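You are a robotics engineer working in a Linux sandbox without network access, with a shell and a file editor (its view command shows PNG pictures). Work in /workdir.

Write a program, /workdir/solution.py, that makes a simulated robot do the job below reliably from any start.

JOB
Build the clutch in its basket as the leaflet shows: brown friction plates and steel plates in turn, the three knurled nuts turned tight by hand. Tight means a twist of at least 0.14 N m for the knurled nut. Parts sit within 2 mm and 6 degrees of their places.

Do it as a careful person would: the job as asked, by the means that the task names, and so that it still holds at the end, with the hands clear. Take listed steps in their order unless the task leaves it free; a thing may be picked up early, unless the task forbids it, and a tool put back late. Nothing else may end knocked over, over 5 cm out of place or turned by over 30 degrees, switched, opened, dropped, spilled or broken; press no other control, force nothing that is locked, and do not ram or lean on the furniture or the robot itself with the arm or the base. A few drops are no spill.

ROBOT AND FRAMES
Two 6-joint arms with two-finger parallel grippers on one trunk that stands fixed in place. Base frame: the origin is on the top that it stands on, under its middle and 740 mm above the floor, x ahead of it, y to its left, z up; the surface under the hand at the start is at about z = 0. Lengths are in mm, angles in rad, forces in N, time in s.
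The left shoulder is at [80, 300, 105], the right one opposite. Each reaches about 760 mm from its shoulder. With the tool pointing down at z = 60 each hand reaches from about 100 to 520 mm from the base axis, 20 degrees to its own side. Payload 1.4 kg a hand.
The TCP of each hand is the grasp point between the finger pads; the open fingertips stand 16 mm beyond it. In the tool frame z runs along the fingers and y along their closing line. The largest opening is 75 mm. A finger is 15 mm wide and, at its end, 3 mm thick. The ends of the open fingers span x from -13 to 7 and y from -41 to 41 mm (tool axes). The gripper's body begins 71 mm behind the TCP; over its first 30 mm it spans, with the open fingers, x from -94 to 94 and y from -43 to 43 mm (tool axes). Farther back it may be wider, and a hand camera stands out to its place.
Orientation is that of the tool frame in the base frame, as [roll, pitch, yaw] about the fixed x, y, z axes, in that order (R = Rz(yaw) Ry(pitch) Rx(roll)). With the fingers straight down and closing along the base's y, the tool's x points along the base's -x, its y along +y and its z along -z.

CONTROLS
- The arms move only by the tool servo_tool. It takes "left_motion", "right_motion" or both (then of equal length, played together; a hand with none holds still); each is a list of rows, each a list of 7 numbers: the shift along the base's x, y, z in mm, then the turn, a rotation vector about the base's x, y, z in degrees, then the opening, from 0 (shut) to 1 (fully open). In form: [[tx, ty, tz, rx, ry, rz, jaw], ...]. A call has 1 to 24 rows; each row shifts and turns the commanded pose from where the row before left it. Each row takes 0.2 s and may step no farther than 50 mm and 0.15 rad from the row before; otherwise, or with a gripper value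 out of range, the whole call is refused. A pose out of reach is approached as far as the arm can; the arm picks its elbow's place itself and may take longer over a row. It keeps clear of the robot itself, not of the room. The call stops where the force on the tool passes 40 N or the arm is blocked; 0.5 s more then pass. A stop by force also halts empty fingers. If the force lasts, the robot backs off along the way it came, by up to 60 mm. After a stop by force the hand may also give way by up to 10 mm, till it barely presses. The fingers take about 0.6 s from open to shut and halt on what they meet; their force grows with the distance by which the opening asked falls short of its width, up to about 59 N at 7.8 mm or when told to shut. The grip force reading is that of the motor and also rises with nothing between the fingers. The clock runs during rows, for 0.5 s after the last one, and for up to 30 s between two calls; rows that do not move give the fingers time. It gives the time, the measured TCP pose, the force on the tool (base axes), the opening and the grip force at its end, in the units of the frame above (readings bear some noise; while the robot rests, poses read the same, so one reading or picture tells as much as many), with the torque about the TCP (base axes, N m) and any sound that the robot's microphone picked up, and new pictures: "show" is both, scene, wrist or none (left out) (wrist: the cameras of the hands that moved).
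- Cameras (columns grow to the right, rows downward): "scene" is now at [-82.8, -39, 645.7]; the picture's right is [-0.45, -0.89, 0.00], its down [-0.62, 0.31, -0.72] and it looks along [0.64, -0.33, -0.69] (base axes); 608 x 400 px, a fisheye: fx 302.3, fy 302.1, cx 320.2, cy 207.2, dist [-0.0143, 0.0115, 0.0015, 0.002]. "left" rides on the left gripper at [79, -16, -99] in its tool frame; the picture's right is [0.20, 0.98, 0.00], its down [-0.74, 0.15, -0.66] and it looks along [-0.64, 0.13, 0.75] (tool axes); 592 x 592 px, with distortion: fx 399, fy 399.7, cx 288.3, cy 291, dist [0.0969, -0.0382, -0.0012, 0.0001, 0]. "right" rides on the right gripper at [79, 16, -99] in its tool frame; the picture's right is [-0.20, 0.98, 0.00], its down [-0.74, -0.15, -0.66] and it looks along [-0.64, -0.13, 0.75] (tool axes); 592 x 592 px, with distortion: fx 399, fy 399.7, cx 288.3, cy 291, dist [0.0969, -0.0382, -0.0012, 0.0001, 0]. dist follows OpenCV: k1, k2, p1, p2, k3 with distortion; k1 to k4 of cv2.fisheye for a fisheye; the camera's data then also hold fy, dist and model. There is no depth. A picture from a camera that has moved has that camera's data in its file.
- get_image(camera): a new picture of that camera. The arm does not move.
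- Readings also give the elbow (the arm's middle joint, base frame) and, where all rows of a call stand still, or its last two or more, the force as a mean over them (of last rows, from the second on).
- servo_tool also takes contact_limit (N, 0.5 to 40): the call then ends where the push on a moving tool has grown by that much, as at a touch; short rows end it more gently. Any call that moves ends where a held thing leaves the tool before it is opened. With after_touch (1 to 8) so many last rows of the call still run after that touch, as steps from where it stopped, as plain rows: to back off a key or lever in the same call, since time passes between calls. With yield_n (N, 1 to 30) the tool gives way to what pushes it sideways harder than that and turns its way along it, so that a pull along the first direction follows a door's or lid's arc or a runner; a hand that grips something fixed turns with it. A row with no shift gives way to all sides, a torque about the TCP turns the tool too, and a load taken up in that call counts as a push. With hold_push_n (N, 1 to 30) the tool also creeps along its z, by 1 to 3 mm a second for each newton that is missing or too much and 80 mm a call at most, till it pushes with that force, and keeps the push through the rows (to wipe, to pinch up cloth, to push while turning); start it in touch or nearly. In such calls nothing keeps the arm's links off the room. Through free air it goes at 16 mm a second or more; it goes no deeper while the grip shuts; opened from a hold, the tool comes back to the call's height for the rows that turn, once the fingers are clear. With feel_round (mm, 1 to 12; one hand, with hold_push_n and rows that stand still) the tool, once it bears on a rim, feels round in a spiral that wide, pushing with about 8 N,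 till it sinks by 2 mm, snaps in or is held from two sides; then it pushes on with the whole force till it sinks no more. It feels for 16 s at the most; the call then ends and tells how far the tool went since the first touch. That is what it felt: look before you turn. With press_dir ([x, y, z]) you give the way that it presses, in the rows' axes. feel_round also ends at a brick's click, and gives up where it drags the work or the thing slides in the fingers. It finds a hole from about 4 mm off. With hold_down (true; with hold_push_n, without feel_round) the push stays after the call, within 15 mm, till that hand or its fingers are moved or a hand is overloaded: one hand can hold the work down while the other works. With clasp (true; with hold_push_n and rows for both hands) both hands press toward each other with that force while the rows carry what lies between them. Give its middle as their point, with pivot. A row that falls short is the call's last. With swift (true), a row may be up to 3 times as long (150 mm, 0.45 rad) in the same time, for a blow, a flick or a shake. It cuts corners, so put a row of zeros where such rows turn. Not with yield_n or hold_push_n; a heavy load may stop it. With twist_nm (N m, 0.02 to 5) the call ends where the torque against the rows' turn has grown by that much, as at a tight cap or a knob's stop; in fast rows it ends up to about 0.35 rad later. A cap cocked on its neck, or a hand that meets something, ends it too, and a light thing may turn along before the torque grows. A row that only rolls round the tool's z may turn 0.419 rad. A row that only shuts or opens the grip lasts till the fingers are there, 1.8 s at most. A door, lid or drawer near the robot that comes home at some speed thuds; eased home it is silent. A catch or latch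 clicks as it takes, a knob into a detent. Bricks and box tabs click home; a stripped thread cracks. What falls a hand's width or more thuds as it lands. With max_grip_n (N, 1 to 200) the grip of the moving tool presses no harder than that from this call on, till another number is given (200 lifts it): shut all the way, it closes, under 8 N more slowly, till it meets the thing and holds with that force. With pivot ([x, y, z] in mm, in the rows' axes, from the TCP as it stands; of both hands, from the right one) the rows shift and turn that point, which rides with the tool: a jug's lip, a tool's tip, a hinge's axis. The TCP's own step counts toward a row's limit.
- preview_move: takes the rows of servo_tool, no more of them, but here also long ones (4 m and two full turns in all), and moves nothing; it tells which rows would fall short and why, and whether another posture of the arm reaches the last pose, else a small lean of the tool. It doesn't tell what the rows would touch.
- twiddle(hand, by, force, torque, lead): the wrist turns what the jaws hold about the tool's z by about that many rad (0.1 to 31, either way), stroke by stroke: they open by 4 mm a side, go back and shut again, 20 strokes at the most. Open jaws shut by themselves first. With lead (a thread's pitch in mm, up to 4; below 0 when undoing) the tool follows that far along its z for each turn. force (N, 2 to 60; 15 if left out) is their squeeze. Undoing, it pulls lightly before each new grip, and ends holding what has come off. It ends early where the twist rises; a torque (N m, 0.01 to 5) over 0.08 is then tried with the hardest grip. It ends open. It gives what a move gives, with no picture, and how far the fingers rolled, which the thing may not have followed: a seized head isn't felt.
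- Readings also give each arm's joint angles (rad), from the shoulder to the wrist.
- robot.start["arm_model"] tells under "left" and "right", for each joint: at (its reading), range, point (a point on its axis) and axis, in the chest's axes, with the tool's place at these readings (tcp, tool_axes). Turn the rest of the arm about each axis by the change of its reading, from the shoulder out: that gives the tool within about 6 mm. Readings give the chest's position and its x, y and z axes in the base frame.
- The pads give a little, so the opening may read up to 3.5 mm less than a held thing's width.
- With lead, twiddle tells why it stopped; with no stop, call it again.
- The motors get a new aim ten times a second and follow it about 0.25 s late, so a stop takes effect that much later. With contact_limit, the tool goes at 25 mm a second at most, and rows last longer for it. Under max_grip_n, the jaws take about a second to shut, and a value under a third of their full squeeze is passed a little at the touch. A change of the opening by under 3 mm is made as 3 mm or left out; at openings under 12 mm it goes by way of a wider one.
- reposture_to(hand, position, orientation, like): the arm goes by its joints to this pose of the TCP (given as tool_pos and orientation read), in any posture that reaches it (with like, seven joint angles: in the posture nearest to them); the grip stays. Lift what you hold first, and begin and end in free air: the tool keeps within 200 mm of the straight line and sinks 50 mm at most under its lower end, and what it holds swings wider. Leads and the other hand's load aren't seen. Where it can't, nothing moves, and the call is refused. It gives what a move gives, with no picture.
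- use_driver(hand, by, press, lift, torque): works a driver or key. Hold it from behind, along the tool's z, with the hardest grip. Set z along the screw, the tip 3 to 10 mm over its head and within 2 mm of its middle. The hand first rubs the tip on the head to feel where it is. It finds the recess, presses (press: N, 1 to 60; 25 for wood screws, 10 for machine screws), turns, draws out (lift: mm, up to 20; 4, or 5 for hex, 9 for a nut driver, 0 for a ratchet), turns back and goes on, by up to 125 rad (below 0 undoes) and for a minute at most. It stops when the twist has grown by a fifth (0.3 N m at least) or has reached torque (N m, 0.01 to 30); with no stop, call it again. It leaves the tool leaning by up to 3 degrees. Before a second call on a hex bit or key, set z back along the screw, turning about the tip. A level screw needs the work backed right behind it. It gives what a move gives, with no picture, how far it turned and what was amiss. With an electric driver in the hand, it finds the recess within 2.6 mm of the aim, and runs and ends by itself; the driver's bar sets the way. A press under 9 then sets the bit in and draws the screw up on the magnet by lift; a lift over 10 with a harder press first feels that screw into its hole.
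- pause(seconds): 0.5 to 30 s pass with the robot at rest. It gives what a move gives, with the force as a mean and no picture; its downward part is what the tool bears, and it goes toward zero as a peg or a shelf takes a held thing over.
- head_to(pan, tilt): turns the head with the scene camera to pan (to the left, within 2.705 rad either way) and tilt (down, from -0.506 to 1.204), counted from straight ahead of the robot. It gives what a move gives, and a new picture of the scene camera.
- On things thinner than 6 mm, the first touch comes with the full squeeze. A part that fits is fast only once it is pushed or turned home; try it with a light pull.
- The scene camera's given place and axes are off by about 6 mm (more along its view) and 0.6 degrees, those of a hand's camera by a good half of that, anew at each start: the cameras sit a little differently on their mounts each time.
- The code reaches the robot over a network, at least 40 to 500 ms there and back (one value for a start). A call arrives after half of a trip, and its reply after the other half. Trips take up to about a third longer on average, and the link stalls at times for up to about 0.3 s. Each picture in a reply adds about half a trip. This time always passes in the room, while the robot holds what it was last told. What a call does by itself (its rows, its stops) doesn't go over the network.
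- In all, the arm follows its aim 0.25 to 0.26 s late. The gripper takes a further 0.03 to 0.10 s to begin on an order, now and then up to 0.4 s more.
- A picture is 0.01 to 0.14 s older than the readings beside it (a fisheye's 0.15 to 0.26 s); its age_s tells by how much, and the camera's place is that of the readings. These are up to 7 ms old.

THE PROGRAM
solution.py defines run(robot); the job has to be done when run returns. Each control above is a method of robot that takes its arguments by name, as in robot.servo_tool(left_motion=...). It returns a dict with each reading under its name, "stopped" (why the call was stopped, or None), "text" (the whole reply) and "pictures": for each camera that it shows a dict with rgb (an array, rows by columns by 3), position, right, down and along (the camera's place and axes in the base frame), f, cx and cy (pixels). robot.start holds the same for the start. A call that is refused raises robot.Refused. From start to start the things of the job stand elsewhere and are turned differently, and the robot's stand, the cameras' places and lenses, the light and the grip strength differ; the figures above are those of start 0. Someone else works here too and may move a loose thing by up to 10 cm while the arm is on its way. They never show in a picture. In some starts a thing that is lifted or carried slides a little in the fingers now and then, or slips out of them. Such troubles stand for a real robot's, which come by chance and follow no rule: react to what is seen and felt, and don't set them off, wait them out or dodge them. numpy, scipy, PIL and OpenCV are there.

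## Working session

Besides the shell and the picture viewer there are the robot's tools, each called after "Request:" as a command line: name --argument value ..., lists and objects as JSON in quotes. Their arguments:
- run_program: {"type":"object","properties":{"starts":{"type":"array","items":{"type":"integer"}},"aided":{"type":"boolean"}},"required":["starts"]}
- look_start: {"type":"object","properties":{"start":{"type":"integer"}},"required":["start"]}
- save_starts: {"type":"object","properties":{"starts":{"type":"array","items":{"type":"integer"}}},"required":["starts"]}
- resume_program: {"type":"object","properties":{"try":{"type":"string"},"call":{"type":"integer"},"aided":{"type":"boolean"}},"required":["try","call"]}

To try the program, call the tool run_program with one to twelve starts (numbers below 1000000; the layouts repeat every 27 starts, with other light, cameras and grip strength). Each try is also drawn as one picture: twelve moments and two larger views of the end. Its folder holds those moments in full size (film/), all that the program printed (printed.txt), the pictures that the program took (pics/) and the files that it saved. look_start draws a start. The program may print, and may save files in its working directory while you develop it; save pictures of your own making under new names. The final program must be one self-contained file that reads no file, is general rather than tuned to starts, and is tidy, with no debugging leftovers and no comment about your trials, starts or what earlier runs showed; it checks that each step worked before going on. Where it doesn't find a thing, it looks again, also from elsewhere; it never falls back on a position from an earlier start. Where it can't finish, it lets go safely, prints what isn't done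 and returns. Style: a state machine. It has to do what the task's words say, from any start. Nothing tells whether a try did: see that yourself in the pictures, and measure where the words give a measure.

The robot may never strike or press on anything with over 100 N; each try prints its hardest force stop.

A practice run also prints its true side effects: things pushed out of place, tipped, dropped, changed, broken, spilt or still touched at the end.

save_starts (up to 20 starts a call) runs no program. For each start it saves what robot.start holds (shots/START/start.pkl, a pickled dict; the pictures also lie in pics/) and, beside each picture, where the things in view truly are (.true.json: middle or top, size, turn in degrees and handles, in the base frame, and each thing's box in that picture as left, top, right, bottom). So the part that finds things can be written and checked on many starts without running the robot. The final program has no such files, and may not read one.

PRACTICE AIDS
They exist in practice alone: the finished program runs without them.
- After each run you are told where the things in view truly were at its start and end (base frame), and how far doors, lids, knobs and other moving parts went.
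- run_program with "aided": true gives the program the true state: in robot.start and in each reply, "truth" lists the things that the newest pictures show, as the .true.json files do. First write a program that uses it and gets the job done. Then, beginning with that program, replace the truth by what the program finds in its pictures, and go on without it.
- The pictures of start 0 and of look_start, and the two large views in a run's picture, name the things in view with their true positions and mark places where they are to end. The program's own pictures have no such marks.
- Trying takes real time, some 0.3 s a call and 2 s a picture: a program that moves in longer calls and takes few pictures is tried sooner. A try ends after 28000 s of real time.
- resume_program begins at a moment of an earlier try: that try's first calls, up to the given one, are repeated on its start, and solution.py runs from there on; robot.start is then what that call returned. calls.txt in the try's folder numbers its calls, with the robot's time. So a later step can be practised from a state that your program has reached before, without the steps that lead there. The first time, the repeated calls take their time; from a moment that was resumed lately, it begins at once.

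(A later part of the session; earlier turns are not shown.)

```bash
cd /workdir; cat src/d_arm.py
```

```text
# ---------------------------------------------------------------- the arms

LOWEST = np.array([-2.583, -1.536, 0.27, -1.536, 0.035, -2.059])
HIGHEST = np.array([3.019, 2.059, 3.054, 1.536, 3.107, 2.059])
OPEN = 75.0
ROWS = 24

# An arm's errors: its stand (6), its joints' zeros (6), their sag (3), its hand (6), and what changes from place to place (6).
ERROR_SIZES = np.r_[12, 12, 8, radians([0.7, 0.7, 1.2]), radians([2.5] * 6), radians([0.5] * 3),
                    2, 2, 2, radians([0.6] * 3), 0.8, 0.8, 0.8, radians([0.25] * 3)]
LOCAL = slice(21, 27)


class Arm:
    """One arm: its kinematics, what has been learnt of their errors, and its moves."""

    def __init__(self, robot, hand):
        self.robot, self.hand, self.sign = robot, hand, 1 if hand == 'right' else -1
        self.foot = np.array([60.0, -300 * self.sign, 105])
        self.stand = pose()         # the robot's base frame in the fixture's frame
        self.errors, self.cov = np.zeros(27), np.diag(ERROR_SIZES ** 2)
        self.mount = None           # the camera in the tool frame
        self.calibrated = False
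        self.jaw = OPEN
        self.q = self.cut_short = None
        self.refused = []           # postures that the robot has stopped short of
        self.read(robot.start)
        self.aim = self.reading     # where the commands so far would bring the tool, as it is read

    # -- the arm as it is read

    def chain(self, q):
        """The places of shoulder, elbow and both wrist joints, and the tool's pose, in the base frame."""
        R = rz(self.sign * q[0])
        joints = [self.foot + R @ [20, 0, 0]]
        for angle, link in zip(q[1:4], ([0, 0, 264], [-60, 0, 245], [0, 0, 74])):
            R = R @ ry(angle)
            joints.append(joints[-1] + R @ link)
        R = R @ rx(self.sign * (q[4] - pi / 2)) @ rz(self.sign * q[5])
        return np.array(joints), pose(R, joints[-1] + R @ [44, 0, 166.3])

    def angles(self, T):
        """Joint angles for a tool pose in the base frame; beyond reach the elbow comes out straight."""
        R = T[:3, :3]
        wrist = T[:3, 3] - R @ [44, 0, 166.3] - self.foot
        azimuth = np.arctan2(wrist[1], wrist[0])
        local = rz(-azimuth) @ R
        lean, pitch = -np.arcsin(np.clip(local[1, 2], -1, 1)), np.arctan2(local[0, 2], local[2, 2]) % (2 * pi)
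        rest = rx(-lean) @ ry(-pitch) @ local
        u, v = np.hypot(*wrist[:2]) - 20 - 74 * sin(pitch), wrist[2] - 74 * cos(pitch)
        forearm = np.hypot(60, 245)
        bend = np.arccos(np.clip((u * u + v * v - 264 ** 2 - forearm ** 2) / (2 * 264 * forearm), -1, 1))
        shoulder = np.arctan2(u, v) - np.arctan2(forearm * sin(bend), 264 + forearm * cos(bend))
        elbow = bend + np.arctan2(60, 245)
        return np.array([self.sign * azimuth, shoulder, elbow, pitch - shoulder - elbow,
                         pi / 2 + self.sign * lean, self.sign * np.arctan2(rest[1, 0], rest[0, 0])])

    def read(self, reply):
        roll, pitch, yaw = reply[self.hand + '_orientation']
        reading = pose(rz(yaw) @ ry(pitch) @ rx(roll), reply[self.hand + '_tool_pos'])
        if self.q is not None:
            self.forget(norm(gap(self.reading, reading) * [1, 1, 1, 150, 150, 150]))
        self.reading, self.q = reading, self.angles(reading)
        self.width, self.force = reply[self.hand + '_width'], np.array(reply[self.hand + '_ft_force'])
        self.twist = -reading[:3, 2] @ reply[self.hand + '_moment']
        return reply

    # -- the arm as it truly stands

    @staticmethod
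    def bent(q, errors):
        """How far the joints truly stand from their readings."""
        hand, forearm, upper_arm = 150 * sin(q[1:4].sum()), 250 * sin(q[1] + q[2] - 0.24), 264 * sin(q[1])
        levers = np.array([upper_arm + forearm + hand, forearm + hand, hand]) / 400
        return errors[6:12] + np.r_[0, errors[12:15] * levers, 0, 0]

    def ends(self, errors):
        return nudge(self.stand, errors[:6]), nudge(pose(), errors[15:21] + errors[LOCAL])

    def tool(self, q=None, errors=None):
        """The tool's true pose at the readings q."""
        q, errors = self.q if q is None else q, self.errors if errors is None else errors
        stand, hand = self.ends(errors)
        return stand @ self.chain(q + self.bent(q, errors))[1] @ hand

    def joints(self, q):
        return apply(self.ends(self.errors)[0], self.chain(q + self.bent(q, self.errors))[0])

    def base(self):
        return apply(self.ends(self.errors)[0], self.foot)

    def solve(self, T, margin=0.04):
        """The readings at which the tool truly has the pose T, or None."""
        stand, hand = self.ends(self.errors)
        true = self.angles(inv(stand) @ T @ inv(hand))
        q = true - self.bent(true - self.bent(true, self.errors), self.errors)
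        within = np.all(q > LOWEST + margin) and np.all(q < HIGHEST - margin) and true[2] > LOWEST[2]
        return q if within else None

    def facing(self, p, pitch=0, roll=0):
        """A tool pose at p, leaning away from the arm's base by pitch degrees."""
        out = np.asarray(p, float) - self.base()
        return pose(rz(np.arctan2(out[1], out[0])) @ ry(-radians(pitch)) @ rz(radians(roll)) @ DOWN, p)

    def forget(self, travel):
        """What was learnt for one place fades as the arm moves on."""
        fade = np.ones(27)
        fade[LOCAL] = np.exp(-0.03 - travel / 120) if travel > 0.3 else 1
        self.errors = self.errors * fade
        self.cov = self.cov * np.outer(fade, fade) + np.diag((1 - fade ** 2) * ERROR_SIZES ** 2)

    def sensitivity(self):
        """How each error moves the fixture as the hand's camera sees it."""
        back = inv(self.tool())
        return np.array([gap(pose(), self.tool(errors=self.errors + 1e-4 * e) @ back) for e in np.eye(27)]).T / -1e-4

    def learn(self, J, fit):
        """Takes in where a picture shows the fixture."""
        S, gain, info = J @ self.cov @ J.T, self.cov @ J.T, 0.05 * fit.info
        self.errors = self.errors + gain @ np.linalg.solve(S, gap(pose(), fit.T))
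        self.cov = self.cov - gain @ info @ inv(S @ info + np.eye(6)) @ gain.T
        self.cov = (self.cov + self.cov.T) / 2

    # -- moves

    def play(self, path, trust=0.35, **options):
        """Runs through the joint readings in path, a row for each; with no path it stands still for a row.

        The joints trail their command. A share (trust) of what they then lack is taken as lasting, and is
        made up for in the next move.
        """
        poses = [self.chain(q)[1] for q in path] or [self.aim]
        while True:
            part, poses = poses[:ROWS], poses[ROWS:]
            steps = [gap(a, b) for a, b in zip([self.aim] + part, part)]
            rows = [[*map(float, np.r_[d[:3], np.degrees(d[3:])]), self.jaw / OPEN] for d in steps]
            reply = self.read(self.robot.servo_tool(**{self.hand + '_motion': rows}, **options))
            self.cut_short = reply['stopped'] or next((str(reply[k]) for k in reply if 'out of reach' in k), None)
            self.aim = self.reading if self.cut_short else part[-1]
            if self.cut_short or not poses:
                self.aim = nudge(self.aim, trust * gap(self.aim, self.reading))
                return reply

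    def between(self, a, b, step, turn=0.138):
        """Joint readings from a to b, so that the tool steps no farther than step (mm) and turn (rad)."""
        poses = [self.chain(a + t * (b - a))[1] for t in np.linspace(0, 1, 9)]
        steps = np.array([gap(A, B) for A, B in zip(poses, poses[1:])])
        n = int(max(8 * norm(steps[:, :3], axis=1).max() / step, 8 * norm(steps[:, 3:], axis=1).max() / turn,
                    250 * abs(b[2] - a[2]) / step)) + 1
        return [a + (b - a) * (k + 1) / n for k in range(n)]

    def follow(self, route, step=42, **options):
        """Goes through the joint readings of a route."""
        legs = zip([self.angles(self.aim)] + route, route)
        return self.play([q for a, b in legs for q in self.between(a, b, step)], **options)

    def glide(self, *goals, step=12, **options):
        """Goes in straight lines through true poses."""
        start, route = self.tool(self.angles(self.aim)), []
        for goal in goals:
            d = gap(start, goal)
            n = int(max(norm(d[:3]) / step, norm(d[3:]) / 0.12)) + 1
            route += [self.solve(nudge(start, d * (k + 1) / n), -0.01) for k in range(n)]
            start = goal
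        if route[-1] is None:
            raise Trouble('the %s arm cannot reach that far' % self.hand)
        return self.follow([q for q in route if q is not None], **options)

    def settle(self, goal, sideways, upward, tries=3):
        """Works off what the soft joints leave between the tool and its goal."""
        for _ in range(tries):
            d = gap(goal, self.tool())
            if norm(d[:2]) < sideways and abs(d[2]) < upward and norm(d[3:]) < radians(1):
                break
            self.aim = nudge(self.aim, 0.5 * gap(self.aim, self.reading))
            self.glide(goal)

    def grip(self, width, **options):
        self.jaw = float(np.clip(width, 0, OPEN))
        return self.play([], 0, **options)


class Trouble(Exception):
    """A step did not work."""
```

```bash
cd /workdir; cat src/e_plan.py
```

```text
# ---------------------------------------------------------------- room to move

FINGER = finger_shape(0)
BODY = box((-94, 10), (-45, 45), (-71, -180))
FLIP = pose(rx(pi))
SPANS = np.linspace(0, 1, 10)[:, None]
HOVER = 45.0
SIGHT = 440.0                   # how far a hand's camera makes out the parts


def camera_body(sign):
    axes = np.array([[-0.2 * sign, 0.98, 0], [-0.74, -0.15 * sign, -0.66], [-0.64, -0.13 * sign, 0.75]])
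    return np.vstack([box((-20, 20), (-18, 22), (0, -24)) @ axes + [79, 16 * sign, -99], box((8, 12), (-20, 20), (-90, -150))])


HAND_CORNERS = {sign: [BODY, camera_body(sign)] for sign in (1, -1)}
HAND_FACES = {sign: [faces(c) for c in corners] for sign, corners in HAND_CORNERS.items()}


def outside(hulls, P):
    """How far each point lies outside the nearest of some convex hulls."""
    return np.min([(planes[:, :3] @ P.T + planes[:, 3:]).max(0) for planes in hulls], axis=0)


def finger_room(P, narrow, wide):
    """How far each point (tool frame) is from the fingers as they go from one opening to another."""
    y = np.abs(P[:, 1]) - narrow / 2
    y = np.where(y < 1.4, y, np.maximum(y - (wide - narrow) / 2, 1.4))
    return outside(FINGER.blocks[:3], np.c_[P[:, 0], y, P[:, 2]])


def meets_itself(arm, q):
    """Whether the arm is at the end of a joint's range, or its hand too near its own foot, upper arm or trunk."""
    joints, T = arm.chain(q)
    if np.any(q < LOWEST - 0.01) or np.any(q > HIGHEST + 0.01) or (joints[3] - arm.foot) @ rz(arm.sign * q[0])[:, 0] < 75:
        return True
    if any(apart(q, refused) < 35 for refused in arm.refused):
        return True
    if norm(joints[3, :2]) < 240:
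        trunk = np.outer(joints[3, 2] - 150 + 200 * SPANS, UP)
        if norm(joints[3, :2]) < 115 or outside(HAND_FACES[arm.sign], apply(inv(T), trunk)).min() < 80:
            return True
    if norm((T[:3, 3] - arm.foot)[:2]) > 250:
        return False
    foot, upper_arm = (apply(inv(T), P) for P in (arm.foot - SPANS * 105 * UP, joints[0] + SPANS * (joints[1] - joints[0])))
    body, camera = ([planes] for planes in HAND_FACES[arm.sign])
    gaps = (outside(body, np.vstack([foot, upper_arm])).min() - 65, outside(camera, foot).min() - 46,
            outside(camera, upper_arm).min() - 42, finger_room(foot, 60, 60).min() - 76)
    return min(gaps) < 0


class Space:
    """Points on all that an arm must keep clear of; they lie close together round the place of work."""

    def __init__(self, solids, work=None):
        clouds = []
        for shape, T in solids:
            centre, radius = shape.size()
            step, pad = (15, 7) if radius > 170 else (7, 1.5)
            P = apply(T, shape.skin(step))
            if work is not None and radius <= 170 and norm(apply(T, centre) - work) < radius + 70:
                fine = apply(T, shape.skin(2))
                fine = fine[(norm(fine - work, axis=1) < 70) & (fine[:, 2] > work[2] - 20)]
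                clouds.append(np.c_[fine, np.zeros(len(fine))])
                P = P[norm(P - work, axis=1) > 66]
            clouds.append(np.c_[P, np.full(len(P), pad)])
        cloud = np.vstack(clouds)
        self.points, self.pads = cloud[cloud[:, 2] > 0.5, :3], cloud[cloud[:, 2] > 0.5, 3]
        self.tree = cKDTree(self.points)
        self.tall = cKDTree(self.points[self.points[:, 2] > 60])

    def near(self, T, centre, radius):
        found = self.tree.query_ball_point(apply(T, centre), radius)
        return apply(inv(T), self.points[found]), self.pads[found]

    def room(self, arm, q, narrow, wide):
        return -50.0 if meets_itself(arm, q) else self.clearance(arm, q, narrow, wide)

    def clearance(self, arm, q, narrow, wide, load=None):
        """How near the arm comes to anything at the readings q, with its fingers between two openings."""
        T, joints = arm.tool(q), arm.joints(q)
        links = [a + SPANS * (b - a) for a, b in zip(joints, joints[1:])]
        rooms = [apply(T, np.vstack(HAND_CORNERS[arm.sign]))[:, 2].min() - 1,
                 apply(T, box((-5, 7), (-wide / 2 - 2.8, wide / 2 + 2.8), (16,)))[:, 2].min() + 2.5,
                 self.tall.query(np.vstack(links), distance_upper_bound=120)[0].min() - 50]
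        P, pads = self.near(T, [-20, 0, -20], 105)
        if len(P):
            rooms.append((finger_room(P, narrow, wide) - pads).min())
        P, pads = self.near(T, [0, 0, -120], 150)
        if len(P):
            rooms.append((outside(HAND_FACES[arm.sign], P) - pads).min() - 3)
        if load is not None:
            kind, held = load
            P, pads = self.near(T @ held, [0, 0, 0], kind.radius + 50)
            rooms.append((T @ held)[2, 3] - kind.half - kind.radius * sin(radians(tilt(T @ held))))
            rooms.append(norm((T @ held)[:3, 3] - arm.base()) - kind.radius - 55)
            if len(P):
                reach = kind.radius + (6.5 if kind is FRICTION else 0)
                rooms.append((np.maximum(norm(P[:, :2], axis=1) - reach, np.abs(P[:, 2]) - kind.half) - pads).min())
        return min(rooms)

    def clear(self, arm, q, p):
        """Whether the hand's camera has a free line of sight to p."""
        eye = (arm.tool(q) @ arm.mount)[:3, 3]
        line = eye + np.outer(np.linspace(0, 1 - 70 / norm(p - eye), 25), p - eye)
        return self.tree.query(line)[0].min() > 14

    def route(self, arm, goal, load=None):
        """Joint readings that lead from where the arm is to the goal, clear of everything."""
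        def room(q):
            return self.clearance(arm, q, *sorted((arm.width, arm.width if load else arm.jaw)), load)

        def free(a, b):
            """Near its ends a route may be as cramped as they are."""
            for q in arm.between(a, b, 20):
                need = min([margin] + [spare - 1.5 + 0.12 * apart(q, end) for end, spare in ends])
                if room(q) < need or (meets_itself(arm, q) and min(apart(q, start), apart(q, goal)) > 50):
                    return False
            return True

        start = arm.q
        ends = [(start, room(start)), (goal, room(goal))]
        ways = [[]] + [[raised(arm, start, h), raised(arm, goal, h)] for h in (30, 60, 100, 150)]
        ways += [[raised(arm, start, h), folded(start[0]), folded(goal[0]), raised(arm, goal, k)]
                 for h, k in product((60, 0), repeat=2)]
        for margin in (22, 9):
            for way in ways:
                if all(free(a, b) for a, b in zip([start] + way, way + [goal])):
                    return way + [goal]
            way = explore(start, goal, free)
            if way:
                return way
        raise Trouble('the %s arm finds no free way' % arm.hand)


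def apart(a, b):
    """About how many millimetres lie between two postures."""
    return norm((a - b) * [400, 400, 300, 200, 200, 80], axis=-1)


def explore(start, goal, free):
    """Grows trees of free moves from both ends till they meet; gives the postures after the start, or None."""
    rng, trees = np.random.default_rng(1), ([[start]], [[goal]])
    for k in range(700):
        turn = rng.uniform(min(start[0], goal[0]) - 0.5, max(start[0], goal[0]) + 0.5)
        aim = folded(turn) + rng.normal(size=6) * [0, 0.45, 0.45, 0.25, 0.15, 0.9] + rng.uniform() * np.array([0, 0.7, -0.4, -0.3, 0, 0])
        tree, other = trees[k % 2], trees[1 - k % 2]
        way = min(tree, key=lambda w: apart(w[-1], aim))
        q = way[-1] + (aim - way[-1]) * min(1, rng.uniform(40, 200) / apart(aim, way[-1]))
        if not free(way[-1], q):
            continue
        tree.append(way + [q])
        back = min(other, key=lambda w: apart(w[-1], q))
        if free(q, back[-1]):
            way, short = (tree[-1] + back[::-1])[::-1 if k % 2 else 1], []
            while len(way) > 1:
                way = way[next((n for n in range(len(way) - 1, 1, -1) if free(way[0], way[n])), 1):]
                short.append(way[0])
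            return short
    return None


def folded(turn):
    """Joint readings with the hand drawn in, high over the table."""
    return np.array([turn, -0.55, 1.85, 1.42, pi / 2, 0.0])


def raised(arm, q, height):
    """Joint readings with the fingertips that much higher. Near full stretch the elbow keeps its bend, and the tool leans."""
    tool = arm.tool(q)
    straight = arm.solve(lifted(tool, height)) if q[2] > 0.85 else None
    if straight is not None:
        return straight
    tip = apply(tool, 14 * UP) - arm.base()
    lean = height / max(norm(tip[:2]) - 20, 150)
    return q + [0, -lean, 0, min(-lean * (tip[2] + height / 2) / 250, HIGHEST[3] - q[3]), 0, 0]


def viewpoints(arm, p, distance, rolls=(0, 45, -45, 90, -90)):
    """Joint readings at which the hand's camera sees p from that far, in front of the fingers; the best first."""
    sight = arm.mount[:3, :3] @ unit([0, -0.33, 1])
    found = []
    for pitch, roll in product((-36, -24, -12, 0, 12, 24, 36), rolls):
        R = arm.facing(p, pitch, roll)[:3, :3]
        q = arm.solve(pose(R, p - R @ (arm.mount[:3, 3] + distance * sight)), 0.08)
        if q is not None:
            found.append((abs(pitch + 10) + abs(roll) / 5, q))
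    return [q for _, q in sorted(found, key=lambda f: f[0])]


def covered(arm, q, P):
    """Which points the hand's camera would see well at the readings q."""
    X = apply(inv(arm.tool(q) @ arm.mount), P)
    u, v = (X[:, :2] / np.maximum(X[:, 2:], 1)).T
    beside_fingers = (np.abs(u) < 0.6) & (v > -0.6) & (v < -0.12)
    return (norm(X, axis=1) < SIGHT - 60) & (beside_fingers | ((np.abs(u) < 0.24) & (np.abs(v) < 0.25)))


def outlooks(arm, space, cells, variant):
    """Joint readings that have stretches of the given cells in view; each variant views them in another way."""
    distance, rolls = ((290, (0, 45, -45, 90, -90)), (240, (50, -50, 0, -100)), (260, (-60, 100, 20)))[variant % 3]
    cells = cells[norm((cells - arm.base())[:, :2], axis=1) < 760]
    found = []
    for p in cells[np.unique(cells[:, :2] // 70, axis=0, return_index=True)[1]]:
        for roll in rolls:
            free = (q for q in viewpoints(arm, p, distance, [roll]) if space.room(arm, q, OPEN, OPEN) > 25)
            q = next(free, None)
            if q is not None and space.clear(arm, q, p):
                found.append(q)
                break
    return found


# ---------------------------------------------------------------- grips

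@dataclass(eq=False)
class Grip:
    held: np.ndarray            # the part's pose in the tool frame
    width: float                # the opening on the part
    loose: float                # the opening that just frees it
    cost: float = 0.0
    sink: float = 0.5           # how much deeper the tool is sent; for a shallow bite, onto what bears the part

    @property
    def slant(self):
        """Degrees between the tool and the part's axis."""
        return 180 - tilt(self.held)

    @property
    def squeeze(self):
        return OPEN if self.loose < self.width else 0.0


def grips(kind):
    """The ways to hold a kind of part: round its waist, or a ring from inside or by its wall."""
    if kind.waist:
        turns = range(0, kind.fold, 10) if kind.fold else [0]
        spots = [(a, 0, 2 * kind.waist[0], 2 * kind.waist[0] + 9, 0) for a in turns]
    elif kind is FRICTION:
        spots = [(a, 0, 69, 61, 0) for a in range(0, 60, 10)] + [(0, y, 19, 28, 2) for y in (-48, 48)]
    else:
        spots = [(0, y, 16, 25, 0) for y in (-43, 43)]
    widest = 50 if kind in PLATES else 90 if kind.either_way else 175
    slants = [s for a in [0, 8, 15, 22, 30, 36, 41, 45, 49, 53, 60, 75, 90, 105, 120, 135, 150, 165] if a <= widest
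              for s in {a, -a}]
    found = []
    for slant, (rank, bite), (turn, y, width, loose, cost) in product(slants, enumerate(kind.bites), spots):
        if kind is FRICTION:
            if not y and abs(slant) > (0 if rank else 15):
                continue
            cost += 4 * rank
        R = ry(-radians(slant)) @ DOWN
        pad = np.array([0.5 + np.clip(4.2 * sin(radians(slant)), -3, 3), 0, 12.3])
        below = -((np.array([[-5, 0, 16], [7, 0, 16]]) - pad) @ R.T)[:, 2].min()
        height = kind.half - bite + below
        if abs(slant) > 55:
            height, pad = kind.waist[1] + 2 * rank, pad - [0, 0, 1]
        tool = pose(rz(radians(turn))) @ pose(R, np.array([0, y, height]) - R @ pad)
        found.append(Grip(inv(tool), width, loose, cost + 1.5 * rank, 2.0 if bite < 3.7 else 0.5))
    return found


GRIPS = {kind: grips(kind) for kind in PLATES + SMALL}


def likenesses(kind, T, toward):
    """The poses in which a part looks as it does at T. A round one's begin with the x axis level, or toward a bearing."""
    found = []
    for S in [T, T @ FLIP] if kind.either_way else [T]:
        if kind.either_way and S[2, 2] < -0.5:
            continue
        if not kind.fold:
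            level = np.cross(UP, S[:3, 2]) if 8 < tilt(S) < 172 else np.cross(UP, toward)
            local = S[:3, :3].T @ level
            S = S @ pose(rz(np.arctan2(local[1], local[0]) - pi / 2))
        found += [S @ pose(rz(radians(a))) for a in range(0, 360, kind.fold or 15)]
    return found


@dataclass
class Goal:
    """Where a part is to be let go."""
    T: np.ndarray
    entry: float = 0.0          # how much higher it first meets something
    hover: float = HOVER        # how much higher it is clear of everything
    fall: float = 0.0           # how much higher it may be let go
    cost: float = 0.0
    seat: bool = False          # its place in the clutch, not a spot on the table


@dataclass
class Plan:
    cost: float
    arm: Arm
    grip: Grip
    take: np.ndarray            # the part's pose as it is taken
    goal: Goal
    put: np.ndarray             # the part's pose as it is let go


def posture_cost(arm, q):
    near_limit = np.maximum(0.2 - np.minimum(q - LOWEST, HIGHEST - q), 0)
    return 0.5 * q[5] ** 2 + 2 * (q[4] - pi / 2) ** 2 + 40 * (near_limit ** 2).sum()


def cramped(room):
    return np.inf if room < 0.3 else 0.6 * max(4 - room, 0) ** 2


def screwing(arm, nut, held, step=0.1):
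    """Joint readings, step rad apart, that screw a held nut down from its pose as far as the arm can turn it."""
    path, back = [], inv(held)
    for a in np.arange(0, 4.3, step):
        q = arm.solve(nut @ pose(rz(-a), (0, 0, -PITCH * a / (2 * pi))) @ back, 0.05)
        if q is None or (path and abs(q[5] - path[-1][5]) > 1):
            break
        path.append(q)
    return path


def widest_stroke(arm, nut):
    """The grip on a nut and the turn to begin with that let the arm turn it farthest at a time."""
    options = product([g for g in GRIPS[NUT] if g.slant < 16 and not g.cost], [pose(rz(a)) for a in np.arange(0, 2 * pi, 0.15)])
    grip, turn = max(options, key=lambda o: len(screwing(arm, nut @ o[1], o[0].held, 0.15)) - o[0].slant / 4)
    return lifted(grip.held, 1.5), turn


def best_put(arm, kind, grip, goal, space):
    """The cost and the pose of the best way to let a gripped part go at a goal."""
    options = []
    for T in likenesses(kind, goal.T, goal.T[:3, 3] - arm.base()):
        tool = T @ inv(grip.held)
        q = arm.solve(tool) if tool[2, 2] < -0.45 else None
        if q is not None and (not goal.seat or arm.solve(lifted(tool, goal.hover), 0.02) is not None):
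            short = max(12 - len(screwing(arm, T, grip.held, 0.25)), 0) if goal.seat and kind is NUT else 0
            options.append((posture_cost(arm, q) + 0.3 * short ** 2, T))
    best = np.inf, None
    for cost, T in sorted(options, key=lambda o: o[0])[:10]:
        for fall in np.arange(0, goal.fall + 0.1, 1.5):
            q = arm.solve(lifted(T @ inv(grip.held), fall))
            if cost + 0.5 * fall >= best[0] or q is None:
                break
            room = space.room(arm, q, *sorted((grip.width, grip.loose))) + (1.5 if goal.fall else 0)
            if cost + 0.5 * fall + cramped(room) < best[0]:
                best = cost + 0.5 * fall + cramped(room), lifted(T, fall)
    return best


def make_plan(arm, part, goals, solids, bound=np.inf):
    """The cheapest way for an arm to bring a part to one of the goals, if one is cheaper than bound."""
    kind, here = part.kind, Space(solids, part.p)
    poses = likenesses(kind, part.T, part.p - arm.base())
    own = kind.shape.skin(2)
    options = []
    for grip in GRIPS[kind]:
        least = grip.cost + min(goal.cost + slant_cost(kind, grip, goal) for goal in goals)
        for T in poses if least < bound else []:
            tool = T @ inv(grip.held)
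            q = arm.solve(tool, 0.02) if tool[2, 2] < -0.5 and abs(tool[2, 1]) < 0.5 else None
            if q is not None and all(norm(gap(tool, bad) / [4, 4, 2, .2, .2, .2]) > 1 for bad in part.barred):
                cost = posture_cost(arm, q) + 5 * (1 + tool[2, 2]) + 12 * tool[2, 1] ** 2
                options.append((least + cost, grip.cost + cost, grip, T, q))
    best, puts, spaces = None, {}, {}
    for least, cost, grip, T, q in sorted(options, key=lambda o: o[0]):
        if least >= bound:
            break
        if puts.get(grip, (0,))[0] + cost >= bound:
            continue
        if kind in PLATES and finger_room(apply(grip.held, own), grip.loose, grip.loose).min() < 1.5:
            puts[grip] = np.inf, None, None
            continue
        openings = sorted((grip.width, grip.loose))
        cost += cramped(here.room(arm, q, *openings))
        if cost >= bound or min(here.room(arm, raised(arm, q, h), *openings) for h in (12, 28, HOVER)) < 0.3:
            continue
        if grip not in puts:
            puts[grip] = np.inf, None, None
            for k, goal in enumerate(goals):
                extra = goal.cost + slant_cost(kind, grip, goal)
                if extra < min(puts[grip][0], bound):
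                    if k not in spaces:
                        spaces[k] = Space(solids, goal.T[:3, 3])
                    put_cost, put = best_put(arm, kind, grip, goal, spaces[k])
                    if put_cost + extra < puts[grip][0]:
                        puts[grip] = put_cost + extra, goal, put
        if cost + puts[grip][0] < bound:
            bound = cost + puts[grip][0]
            best = Plan(bound, arm, grip, T, *puts[grip][1:])
    return best


def slant_cost(kind, grip, goal):
    """Parts go into the clutch best with the tool along their axis; a nut has to be turned that way."""
    if not goal.seat:
        return grip.slant / 40 if tilt(goal.T) < 45 else 0
    if grip.slant > (16 if kind is NUT else 42):
        return np.inf
    return grip.slant / (1 if kind is NUT else 10 if kind in (FRICTION, STEEL) else 4)


def renew(plan, part, solids):
    """Fits a plan to where its part has been seen since; tells whether the plan still holds."""
    arm, grip = plan.arm, plan.grip
    take = min(likenesses(part.kind, part.T, part.p - arm.base()), key=lambda T: norm(gap(plan.take, T)[3:]))
    if not part.kind.fold:
        take = pose(swing(plan.take[:3, 2], take[:3, 2]) @ plan.take[:3, :3], part.p)
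    q, d = arm.solve(take @ inv(grip.held), 0.0), gap(plan.take, take)
    if q is None or norm(d[:3]) > 14 or norm(d[3:]) > radians(12):
        return False
    plan.take, space = take, Space(solids, part.p)
    return min(space.room(arm, raised(arm, q, h), *sorted((grip.width, grip.loose))) for h in (0, 12, 28)) > 0
```

```bash
cd /workdir; cat src/h_job.py
```

```text
# ---------------------------------------------------------------- the job

@dataclass
class Step:
    """One part's place in the clutch. The heights are those of the part's underside."""
    kind: Kind
    at: np.ndarray
    floor: float                # where it rests in the end
    rim: float                  # where it first meets something
    release: tuple              # the lowest and the highest at which it may be let go

    def pose(self, basket, height=None):
        return basket @ pose(None, (*self.at[:2], (height or self.floor) + self.kind.half))

    def goal(self, basket):
        low, high = self.release
        return Goal(self.pose(basket, low), self.rim - low, STUD_TOP + 12 - low, high - low, seat=True)


def leaflet_steps():
    middle, steps, z = np.zeros(2), [], STACK_FLOOR
    for kind in [FRICTION, STEEL] * 3 + [FRICTION]:
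        steps.append(Step(kind, middle, z, 62, (59.5, 65)))
        z += 2 * kind.half
    steps.append(Step(PRESSURE, middle, z, STUD_TOP, (z, z + 12)))
    steps.append(Step(BEARING, middle, z + 15, z + 20, (z + 15, z + 18.5)))
    steps.append(Step(PIN, middle, z + 16, z + 25, (z + 16, z + 21)))
    steps += [Step(SPRING, post, z + 6, STUD_TOP, (z + 6, z + 20)) for post in POSTS]
    steps += [Step(RETAINER, post, z + 34, STUD_TOP, (z + 34, z + 39)) for post in POSTS]
    steps += [Step(NUT, post, z + 38.3, STUD_TOP, (STUD_TOP - 1.7,) * 2) for post in POSTS]
    return steps


PARKED = np.array([-1.7, 0.05, 1.5, 1.45, pi / 2, 0.0])
DETOUR = 30.0                   # what it costs to put a part down and take it anew
ASIDE = (0, 0, 0.9, -0.9, 0, 1.6, -1.6)   # shifts to try in turn where a small part doesn't go in
TIGHT = 0.14                    # N m
NUT_FREE = 36.0                 # the opening at which the fingers turn freely round a nut


class Job:
    """The state machine. Each state does its part and returns the next state."""

    def __init__(self, robot):
        self.robot, self.world = robot, World(robot)
        self.todo = leaflet_steps()
        self.arm = self.world.right
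        self.part = self.plan = self.hold = None
        self.outlooks, self.rounds, self.troubles = {}, 0, 0

    def run(self):
        state = self.prepare
        while state:
            try:
                state = state()
            except (Trouble, self.robot.Refused) as trouble:
                print('Trouble:', trouble)
                self.troubles += 1
                if self.part:
                    self.part.tries += 1
                state = self.recover if self.troubles < 25 else None if state == self.finish else self.finish
        left = [step.kind for step in self.todo]
        if left:
            print('Not done:', ', '.join('%d x %s' % (left.count(kind), kind.name) for kind in dict.fromkeys(left)))

    # -- moves that the states share

    def travel(self, arm, q):
        world = self.world
        load = (world.load.kind, world.held) if world.load else None
        arm.follow(Space(world.solids(arm)).route(arm, q, load))
        if arm.cut_short:
            arm.refused += [arm.q] + [q] * bool(apart(q, arm.q) < 120)
            raise Trouble('the %s arm did not get through: %s' % (arm.hand, arm.cut_short))

    def rise(self, arm, height):
        """Lifts the hand straight out of its work."""
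        q = arm.angles(arm.aim)
        arm.follow([raised(arm, q, h) for h in np.linspace(0, height, 4)[1:]], step=14)

    def engage(self, arm):
        """Parks the other arm, and lets this one learn its errors on the basket if it hasn't yet."""
        for other in self.world.arms:
            if other is not arm and norm(other.q - PARKED) > 0.3:
                self.travel(other, PARKED)
        self.arm = arm
        if arm.calibrated:
            return
        for distance, rolls in ((330, (0, 40, -40)), (250, (70, 45)), (250, (-70, -45)), (380, (20, -20))):
            if (distance < 350 or not arm.calibrated) and self.turn_to(arm, 40 * UP, distance, rolls):
                self.world.look(arm)
        if not arm.calibrated:
            raise Trouble('the %s hand does not see the basket' % arm.hand)

    def turn_to(self, arm, p, distance, rolls=(0, 45, -45, 90, -90)):
        """Brings a hand's camera to where it sees p; tells whether there is such a place."""
        space, arm.jaw = Space(self.world.solids(arm)), OPEN
        for q in viewpoints(arm, p, distance, rolls):
            if space.room(arm, q, OPEN, OPEN) > (15 if arm.calibrated else 35) and space.clear(arm, q, p):
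                self.travel(arm, q)
                return True
        return False

    def scan(self, arm, least=3):
        """Looks at the largest stretch of bench that has not been seen; tells whether there was one."""
        world, arm.jaw = self.world, OPEN
        wanted = ~world.seen & world.likely(self.rounds)
        if arm not in self.outlooks:
            self.outlooks[arm] = outlooks(arm, Space(world.solids(arm)), CELLS[wanted], self.rounds)
        choices = self.outlooks[arm]
        gains = [covered(arm, q, CELLS[wanted]).sum() for q in choices]
        if not choices or max(gains) < least:
            return False
        best = np.argmax([gain / (1 + 0.3 * norm(q - arm.q)) for gain, q in zip(gains, choices)])
        self.engage(arm)
        self.travel(arm, choices.pop(best))
        world.perceive(arm)
        return True

    def miss(self, part, radius):
        """A part is not where it was thought to be, and has to be looked for."""
        self.world.forget(part, radius)
        self.outlooks = {}
        return self.choose

    def sight(self):
        """Looks at the part in the hand and at what lies under it."""
        view = self.world.look(self.arm)
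        if not self.holding() or not self.world.weigh(view, self.arm):
            raise Trouble('the %s is not in the fingers as it should be' % self.part.kind.name)
        return view

    def holding(self):
        return -5 < self.arm.width - self.plan.grip.width < 4

    # -- planning

    def goals(self, arm, part):
        """Where a part may go next."""
        world, step = self.world, self.todo[0]
        due = part.kind is step.kind and not any(p is not part and in_clutch(p) for p in world.loose())
        goals = [step.goal(world.fixture.basket)] if due and (arm is world.right or part.kind is not NUT) else []
        goals += world.spots(arm, part, np.eye(3), DETOUR * (1 + part.moves) * due)
        if tilt(part.T) > 100 and not part.kind.either_way and part.kind in SMALL:
            goals += world.spots(arm, part, ry(pi / 2), 3 * DETOUR)
        return goals

    def plan_for(self, part):
        world, best = self.world, None
        for arm in world.arms:
            extra = 0 if arm is self.arm else 4
            bound = (best.cost if best else np.inf) - extra - 6 * (arm is world.left)
            if bound > 0 and norm((part.p - arm.base())[:2]) < 760:
                plan = make_plan(arm, part, self.goals(arm, part), world.solids(arm, part), bound)
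                if plan:
                    plan.cost += extra + 6 * (arm is world.left)
                    best = plan
        return best

    def topmost(self, part):
        """The part that has to be moved first in order to get at this one."""
        passed = [part]
        while True:
            above = [p for p in self.world.loose() if p not in passed and lies_on(p, passed[-1])]
            if not above:
                return passed[-1]
            passed.append(max(above, key=lambda p: p.p[2]))

    # -- states

    def prepare(self):
        world = self.world
        world.find_bench()
        for arm in world.arms:
            if not world.find_mount(arm, self.robot.start['pictures'][arm.hand]):
                self.travel(arm, folded(0))
                world.find_mount(arm, arm.play([], 0, show='wrist')['pictures'][arm.hand])
        self.engage(world.right)
        return self.survey

    def survey(self):
        return self.survey if self.scan(self.world.right, 30) else self.choose

    def search(self):
        """Looks on for a part that is missing; in the end all over again, from other sides and farther out."""
        world = self.world
        if not any(self.scan(arm) for arm in sorted(world.arms, key=lambda arm: arm is not self.arm)):
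            self.rounds, self.outlooks, world.seen[:] = self.rounds + 1, {}, False
            world.ghosts = []
            if self.rounds > 5:
                print('No', self.todo[0].kind.name, 'is to be found')
                return self.finish
        return self.choose

    def choose(self):
        world = self.world
        if not self.todo:
            return self.finish
        parts = [p for p in world.loose() if in_clutch(p)] or world.loose(self.todo[0].kind)
        if not parts:
            return self.search

        def effort(part):
            reach = norm((part.p - world.right.base())[:2])
            return 200 * part.tries + 400 * (self.topmost(part) is not part) + abs(reach - 330) + 3 * tilt(part.T) % 540

        self.part = self.topmost(min(parts, key=effort))
        if self.part.tries >= 4:
            world.ghosts.append(self.part)
            return self.miss(self.part, 0)
        return self.inspect

    def inspect(self):
        """Looks at the part from above, till the way to take it is settled."""
        world, part = self.world, self.part
        self.plan = self.plan_for(part) if part.sure > 1 else None
        for _ in range(5):
            if self.plan:
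                arm, grip, hover = self.plan.arm, self.plan.grip, None
                self.engage(arm)
                arm.jaw, q = grip.loose, arm.solve(self.plan.take @ inv(grip.held), -0.05)
                self.travel(arm, raised(arm, q, HOVER))
            else:
                arm = min(world.arms, key=lambda a: norm((part.p - a.base())[:2]) - 250 * (a is world.right))
                self.engage(arm)
                rolls = np.roll((0, 60, -60, 30, -30, 90, -90), -part.tries)[:3]
                if not any(self.turn_to(arm, part.p, distance, rolls) for distance in (180, 230, 300)):
                    raise Trouble('the %s cannot be looked at' % part.kind.name)
            view, had_plan = world.perceive(arm), self.plan
            if part not in world.parts:
                return self.miss(part, 150)
            seat = self.todo[0].pose(world.fixture.basket)
            if part.kind is NUT is self.todo[0].kind and part.tries < 3 and sits(part, seat, 7):
                return self.run_down
            if part.kind is self.todo[0].kind and sits(part, seat):
                return self.check
            if self.topmost(part) is not part:
                return self.choose
            if had_plan and part.view is view.given and renew(self.plan, part, world.solids(arm, part)):
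                return self.grasp
            self.plan = self.plan_for(part) if part.view is view.given or not had_plan else None
            if not self.plan and not had_plan:
                return self.make_room
        raise Trouble('the %s does not show well enough' % part.kind.name)

    def make_room(self):
        """Moves a neighbour aside where the fingers can't get at a part."""
        part = self.part
        gaps = {p: norm((p.p - part.p)[:2]) - p.kind.radius - part.kind.radius for p in self.world.loose() if p is not part}
        for other in sorted((p for p in gaps if gaps[p] < 60 and p.moves < 2), key=gaps.get):
            if self.plan_for(self.topmost(other)):
                self.part = self.topmost(other)
                part.tries += 1
                return self.inspect
        raise Trouble('there is no way to take the %s' % part.kind.name)

    def grasp(self):
        world, arm, part, grip = self.world, self.arm, self.part, self.plan.grip
        tool = self.plan.take @ inv(grip.held)
        q = arm.solve(tool, -0.05)
        part.barred.append(tool)
        top = apply(part.T, part.kind.shape.skin(2))[:, 2].max() - apply(tool, 16 * UP)[2]
        above = raised(arm, q, np.clip(top, 0, 20) + 6)
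        arm.follow([above], step=13)
        arm.settle(arm.tool(above), 1.5, 3, 2)
        arm.follow([raised(arm, q, h) for h in (4, -1 - grip.sink)], step=7)
        if not arm.cut_short:
            arm.settle(lifted(tool, -grip.sink), 2, 1, 2)
        if arm.cut_short or norm(gap(tool, arm.tool())[:3]) > 3.5:
            raise Trouble('the fingers did not get round the %s' % part.kind.name)
        arm.grip(grip.squeeze, max_grip_n=200)
        if not self.holding():
            arm.grip(grip.loose)
            raise Trouble('the fingers missed the %s' % part.kind.name)
        world.load, world.held = part, grip.held.copy()
        world.held[::2, 3] = (inv(arm.tool()) @ self.plan.take)[::2, 3]
        self.rise(arm, max(HOVER, STUD_TOP + 15 - part.p[2] + part.kind.half) if in_clutch(part) else HOVER)
        self.sight()
        part.barred = []
        return self.carry

    def carry(self):
        """Brings the part over the best place for it, as it lies in the fingers."""
        world, arm, part, plan = self.world, self.arm, self.part, self.plan
        plan.grip = Grip(world.held, plan.grip.width, plan.grip.loose)
        options = []
        for goal in self.goals(arm, part):
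            cost = goal.cost + slant_cost(part.kind, plan.grip, goal) + 100 * (goal.seat and part.balked)
            if cost < min([option[0] for option in options] + [np.inf]):
                more, put = best_put(arm, part.kind, plan.grip, goal, Space(world.solids(arm), goal.T[:3, 3]))
                options.append((cost + more, goal, put))
        cost, plan.goal, plan.put = min(options + [(np.inf, None, None)], key=lambda option: option[0])
        if cost == np.inf:
            raise Trouble('there is no place for the %s' % part.kind.name)
        height = plan.goal.hover - (plan.put - plan.goal.T)[2, 3]
        self.travel(arm, raised(arm, arm.solve(plan.put @ inv(world.held)), height))
        return self.insert if plan.goal.seat else self.put_down

    def put_down(self):
        world, arm, part, put = self.world, self.arm, self.part, self.plan.put
        self.sight()
        q = arm.solve(put @ inv(world.held), -0.05)
        if q is None:
            return self.carry
        arm.follow([raised(arm, q, h) for h in (28, 12, 4, -3)], step=10)
        self.let_go(HOVER)
        part.T, part.sure, part.moves, part.tries, part.balked = put, 1.1, part.moves + 1, 0, False
        world.perceive(arm)
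        return self.choose

    def let_go(self, height):
        self.arm.grip(self.plan.grip.loose)
        self.world.load = None
        self.rise(self.arm, height)

    def insert(self):
        """Lines the part up by sight just over its place, and lowers it till it is in."""
        world, arm, part, plan = self.world, self.arm, self.part, self.plan
        above = max(plan.goal.entry - (plan.put - plan.goal.T)[2, 3], 0) + 3
        put, dropped = inv(world.fixture.basket) @ plan.put, part.kind in (FRICTION, STEEL)

        def tool(height):
            T = lifted(world.fixture.basket @ put, height) @ inv(world.held)
            return pose(None, aside * T[:3, 0] * [1, 1, 0]) @ T

        self.sight()
        if norm(gap(plan.grip.held, world.held) / [4, 4, 4, 0.12, 0.12, 0.12]) > 1:
            raise Trouble('the %s has slid in the fingers' % part.kind.name)
        for aside in np.roll(ASIDE, -part.tries)[:5] * (part.kind in SMALL):
            arm.glide(tool(above + 5), tool(above))
            self.sight()
            arm.glide(tool(above - 1), tool(above - 3), tool(-1.5 if dropped else -3), step=5)
            if dropped and not self.holding():
                break
            self.sight()
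            off = gap(tool(0) @ world.held, part.T)
            if off[2] < (3.5 if part.kind in PLATES else 2) and norm(off[:2]) < (1.3 if part.kind is NUT else 1.8):
                break
            self.rise(arm, above + 10 - off[2])
        else:
            part.balked = True
            raise Trouble('the %s does not go into its place' % part.kind.name)
        if part.kind is NUT:
            return self.start_thread
        self.let_go(STUD_TOP + 12 - self.todo[0].release[0] - (part.kind.half if part.kind in SMALL else 0))
        return self.check

    def start_thread(self):
        """Turns the nut onto its thread with the grip that has brought it, and tries it with a light pull."""
        world, arm, part = self.world, self.arm, self.part
        arm.play(screwing(arm, arm.tool(arm.angles(arm.aim)) @ world.held, world.held), 0, twist_nm=0.2)
        tool, nut = arm.tool(), arm.tool() @ world.held
        arm.glide(lifted(tool, 8), step=4)
        self.sight()
        if part.p[2] - NUT.half > STUD_TOP + 1:
            part.balked = part.tries > 3
            raise Trouble('the nut has not taken its thread')
        arm.glide(tool)
        part.T = nut
        arm.grip(NUT_FREE)
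        world.load = None
        self.rise(arm, 10)
        return self.run_down

    def stroke(self, height, force, twist, fine=False):
        """Grips the nut anew and turns it; gives how far it has gone down, and whether the twist has ended the stroke."""
        arm, (held, turn) = self.arm, self.hold
        nut = self.todo[0].pose(self.world.fixture.basket, height) @ turn
        path = screwing(arm, nut, held, 0.3)
        arm.play([q for q in path[::-1] if q[5] < arm.q[5] - 0.05] or path[:1], swift=True)
        arm.grip(0, max_grip_n=force)
        gripped, roll = abs(arm.width - 2 * NUT.radius) < 4, arm.q[5]
        if gripped:
            arm.play(screwing(arm, nut, held, 0.05)[1:23] if fine else path[1:], 0, swift=not fine, twist_nm=twist)
        stopped, turned = arm.cut_short, arm.q[5] - roll
        arm.grip(NUT_FREE, max_grip_n=200)
        if not gripped or (stopped and 'torque' not in stopped):
            raise Trouble('the nut could not be turned')
        return PITCH * turned / (2 * pi), bool(stopped)

    def nut_height(self, height):
        """Sees how high the nut, thought to be at a height, stands on its stud."""
        world, part, step = self.world, self.part, self.todo[0]
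        part.T = step.pose(world.fixture.basket, height)
        view = world.look(self.arm)
        fit = refit(view, part, spread(1, 2, 0.7, 1))
        part.T = view.ranged(fit.T, part.p, spread(0.3, 3, 0, 0))
        if fit.score < 0.33 or not sits(part, step.pose(world.fixture.basket), 8):
            raise Trouble('the nut is not to be seen on its stud')
        return part.p[2] - NUT.half

    def run_down(self):
        """Turns the nut down with light, long strokes till it meets its retainer."""
        world, arm, step = self.world, self.world.right, self.todo[0]
        height = self.part.p[2] - NUT.half
        nut = step.pose(world.fixture.basket, height)
        self.engage(arm)
        self.hold, arm.jaw = widest_stroke(arm, nut), NUT_FREE
        q = min(screwing(arm, nut @ self.hold[1], self.hold[0]), key=lambda q: abs(q[5] - arm.q[5]))
        if norm(gap(arm.tool(q), arm.tool())[:2]) > 12:
            self.travel(arm, raised(arm, q, 25))
        arm.glide(lifted(arm.tool(q), 6), arm.tool(q))
        height, idle = self.nut_height(height), 0
        while idle < 3:
            gone, stopped = 0.0, False
            for _ in range(8):
                if not stopped and gone < np.clip(height - step.floor + 0.5, 1, 2.6):
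                    down, stopped = self.stroke(height - gone, 18, 0.08)
                    gone += down
            before, height = height, self.nut_height(height - gone)
            if height < step.floor + 1.5 and (stopped or before - height < 0.4):
                return self.tighten
            idle += before - height < 0.4
        raise Trouble('the nut does not run down its stud')

    def tighten(self):
        """Turns the nut on with a firm grip till the twist is well over what is asked."""
        for force in np.linspace(44, 62, 10):
            if self.stroke(self.part.p[2] - NUT.half, force, 1.6 * TIGHT, fine=True)[1]:
                self.rise(self.arm, 25)
                return self.done
        raise Trouble('the nut does not get tight')

    def check(self):
        """Sees whether the part sits in its place; if not, it counts as loose again."""
        world, arm, part, step = self.world, self.arm, self.part, self.todo[0]
        seen = []
        for rolls in (None, (0, 30, -30), (70, -70, 45, -45)):
            part.T = step.pose(world.fixture.basket)
            if rolls and not self.turn_to(arm, part.p, 190, rolls):
                continue
            view = world.look(arm)
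            seat = step.pose(world.fixture.basket)
            world.seated(view, part, seat)
            if part.score > FOUND and sits(part, seat):
                return self.done
            seen.append((part.score, part.T))
        part.score, part.T = max(seen, key=lambda s: s[0])
        if part.score < FOUND:
            self.miss(part, 250)
        raise Trouble('the %s does not sit in its place' % part.kind.name)

    def done(self):
        self.part.built, self.part, self.troubles = True, None, 0
        self.todo.pop(0)
        return self.choose

    def recover(self):
        """Gets the hand clear. A part that is still in it goes on its way; one that has left it is looked for."""
        world, arm = self.world, self.arm
        if not world.furniture or arm.mount is None:
            return self.prepare
        part, tool = world.load, arm.tool()
        over_basket, holds = norm(tool[:2, 3]) < 75, part and self.holding()
        lowest = (tool @ world.held)[2, 3] - part.kind.half if holds else tool[2, 3] - 16
        if lowest < (STUD_TOP + 8 if over_basket else 35):
            self.rise(arm, STUD_TOP + 14 - lowest if over_basket else HOVER)
        if not part:
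            return self.choose
        if holds and self.holding():
            world.weigh(world.look(arm), arm)
            return self.carry
        world.load, part.T = None, tool @ world.held
        if over_basket and part.kind is self.todo[0].kind and part.kind is not NUT:
            return self.check
        self.miss(part, 250)
        return self.survey

    def finish(self):
        """Puts down what is still held, and takes the hand away."""
        world, arm = self.world, self.arm
        if world.load:
            for goal in world.spots(arm, world.load, np.eye(3)):
                q = arm.solve(pose(arm.tool()[:3, :3], goal.T[:3, 3] + arm.tool()[:3, 3] - world.load.p))
                if q is not None:
                    self.travel(arm, raised(arm, q, HOVER))
                    arm.follow([q], step=10)
                    break
            self.let_go(HOVER)
        if world.furniture:
            self.travel(arm, folded(arm.q[0]))


def in_clutch(part):
    return norm(part.p[:2]) < 62 and part.p[2] > 25


def run(robot):
    Job(robot).run()
```

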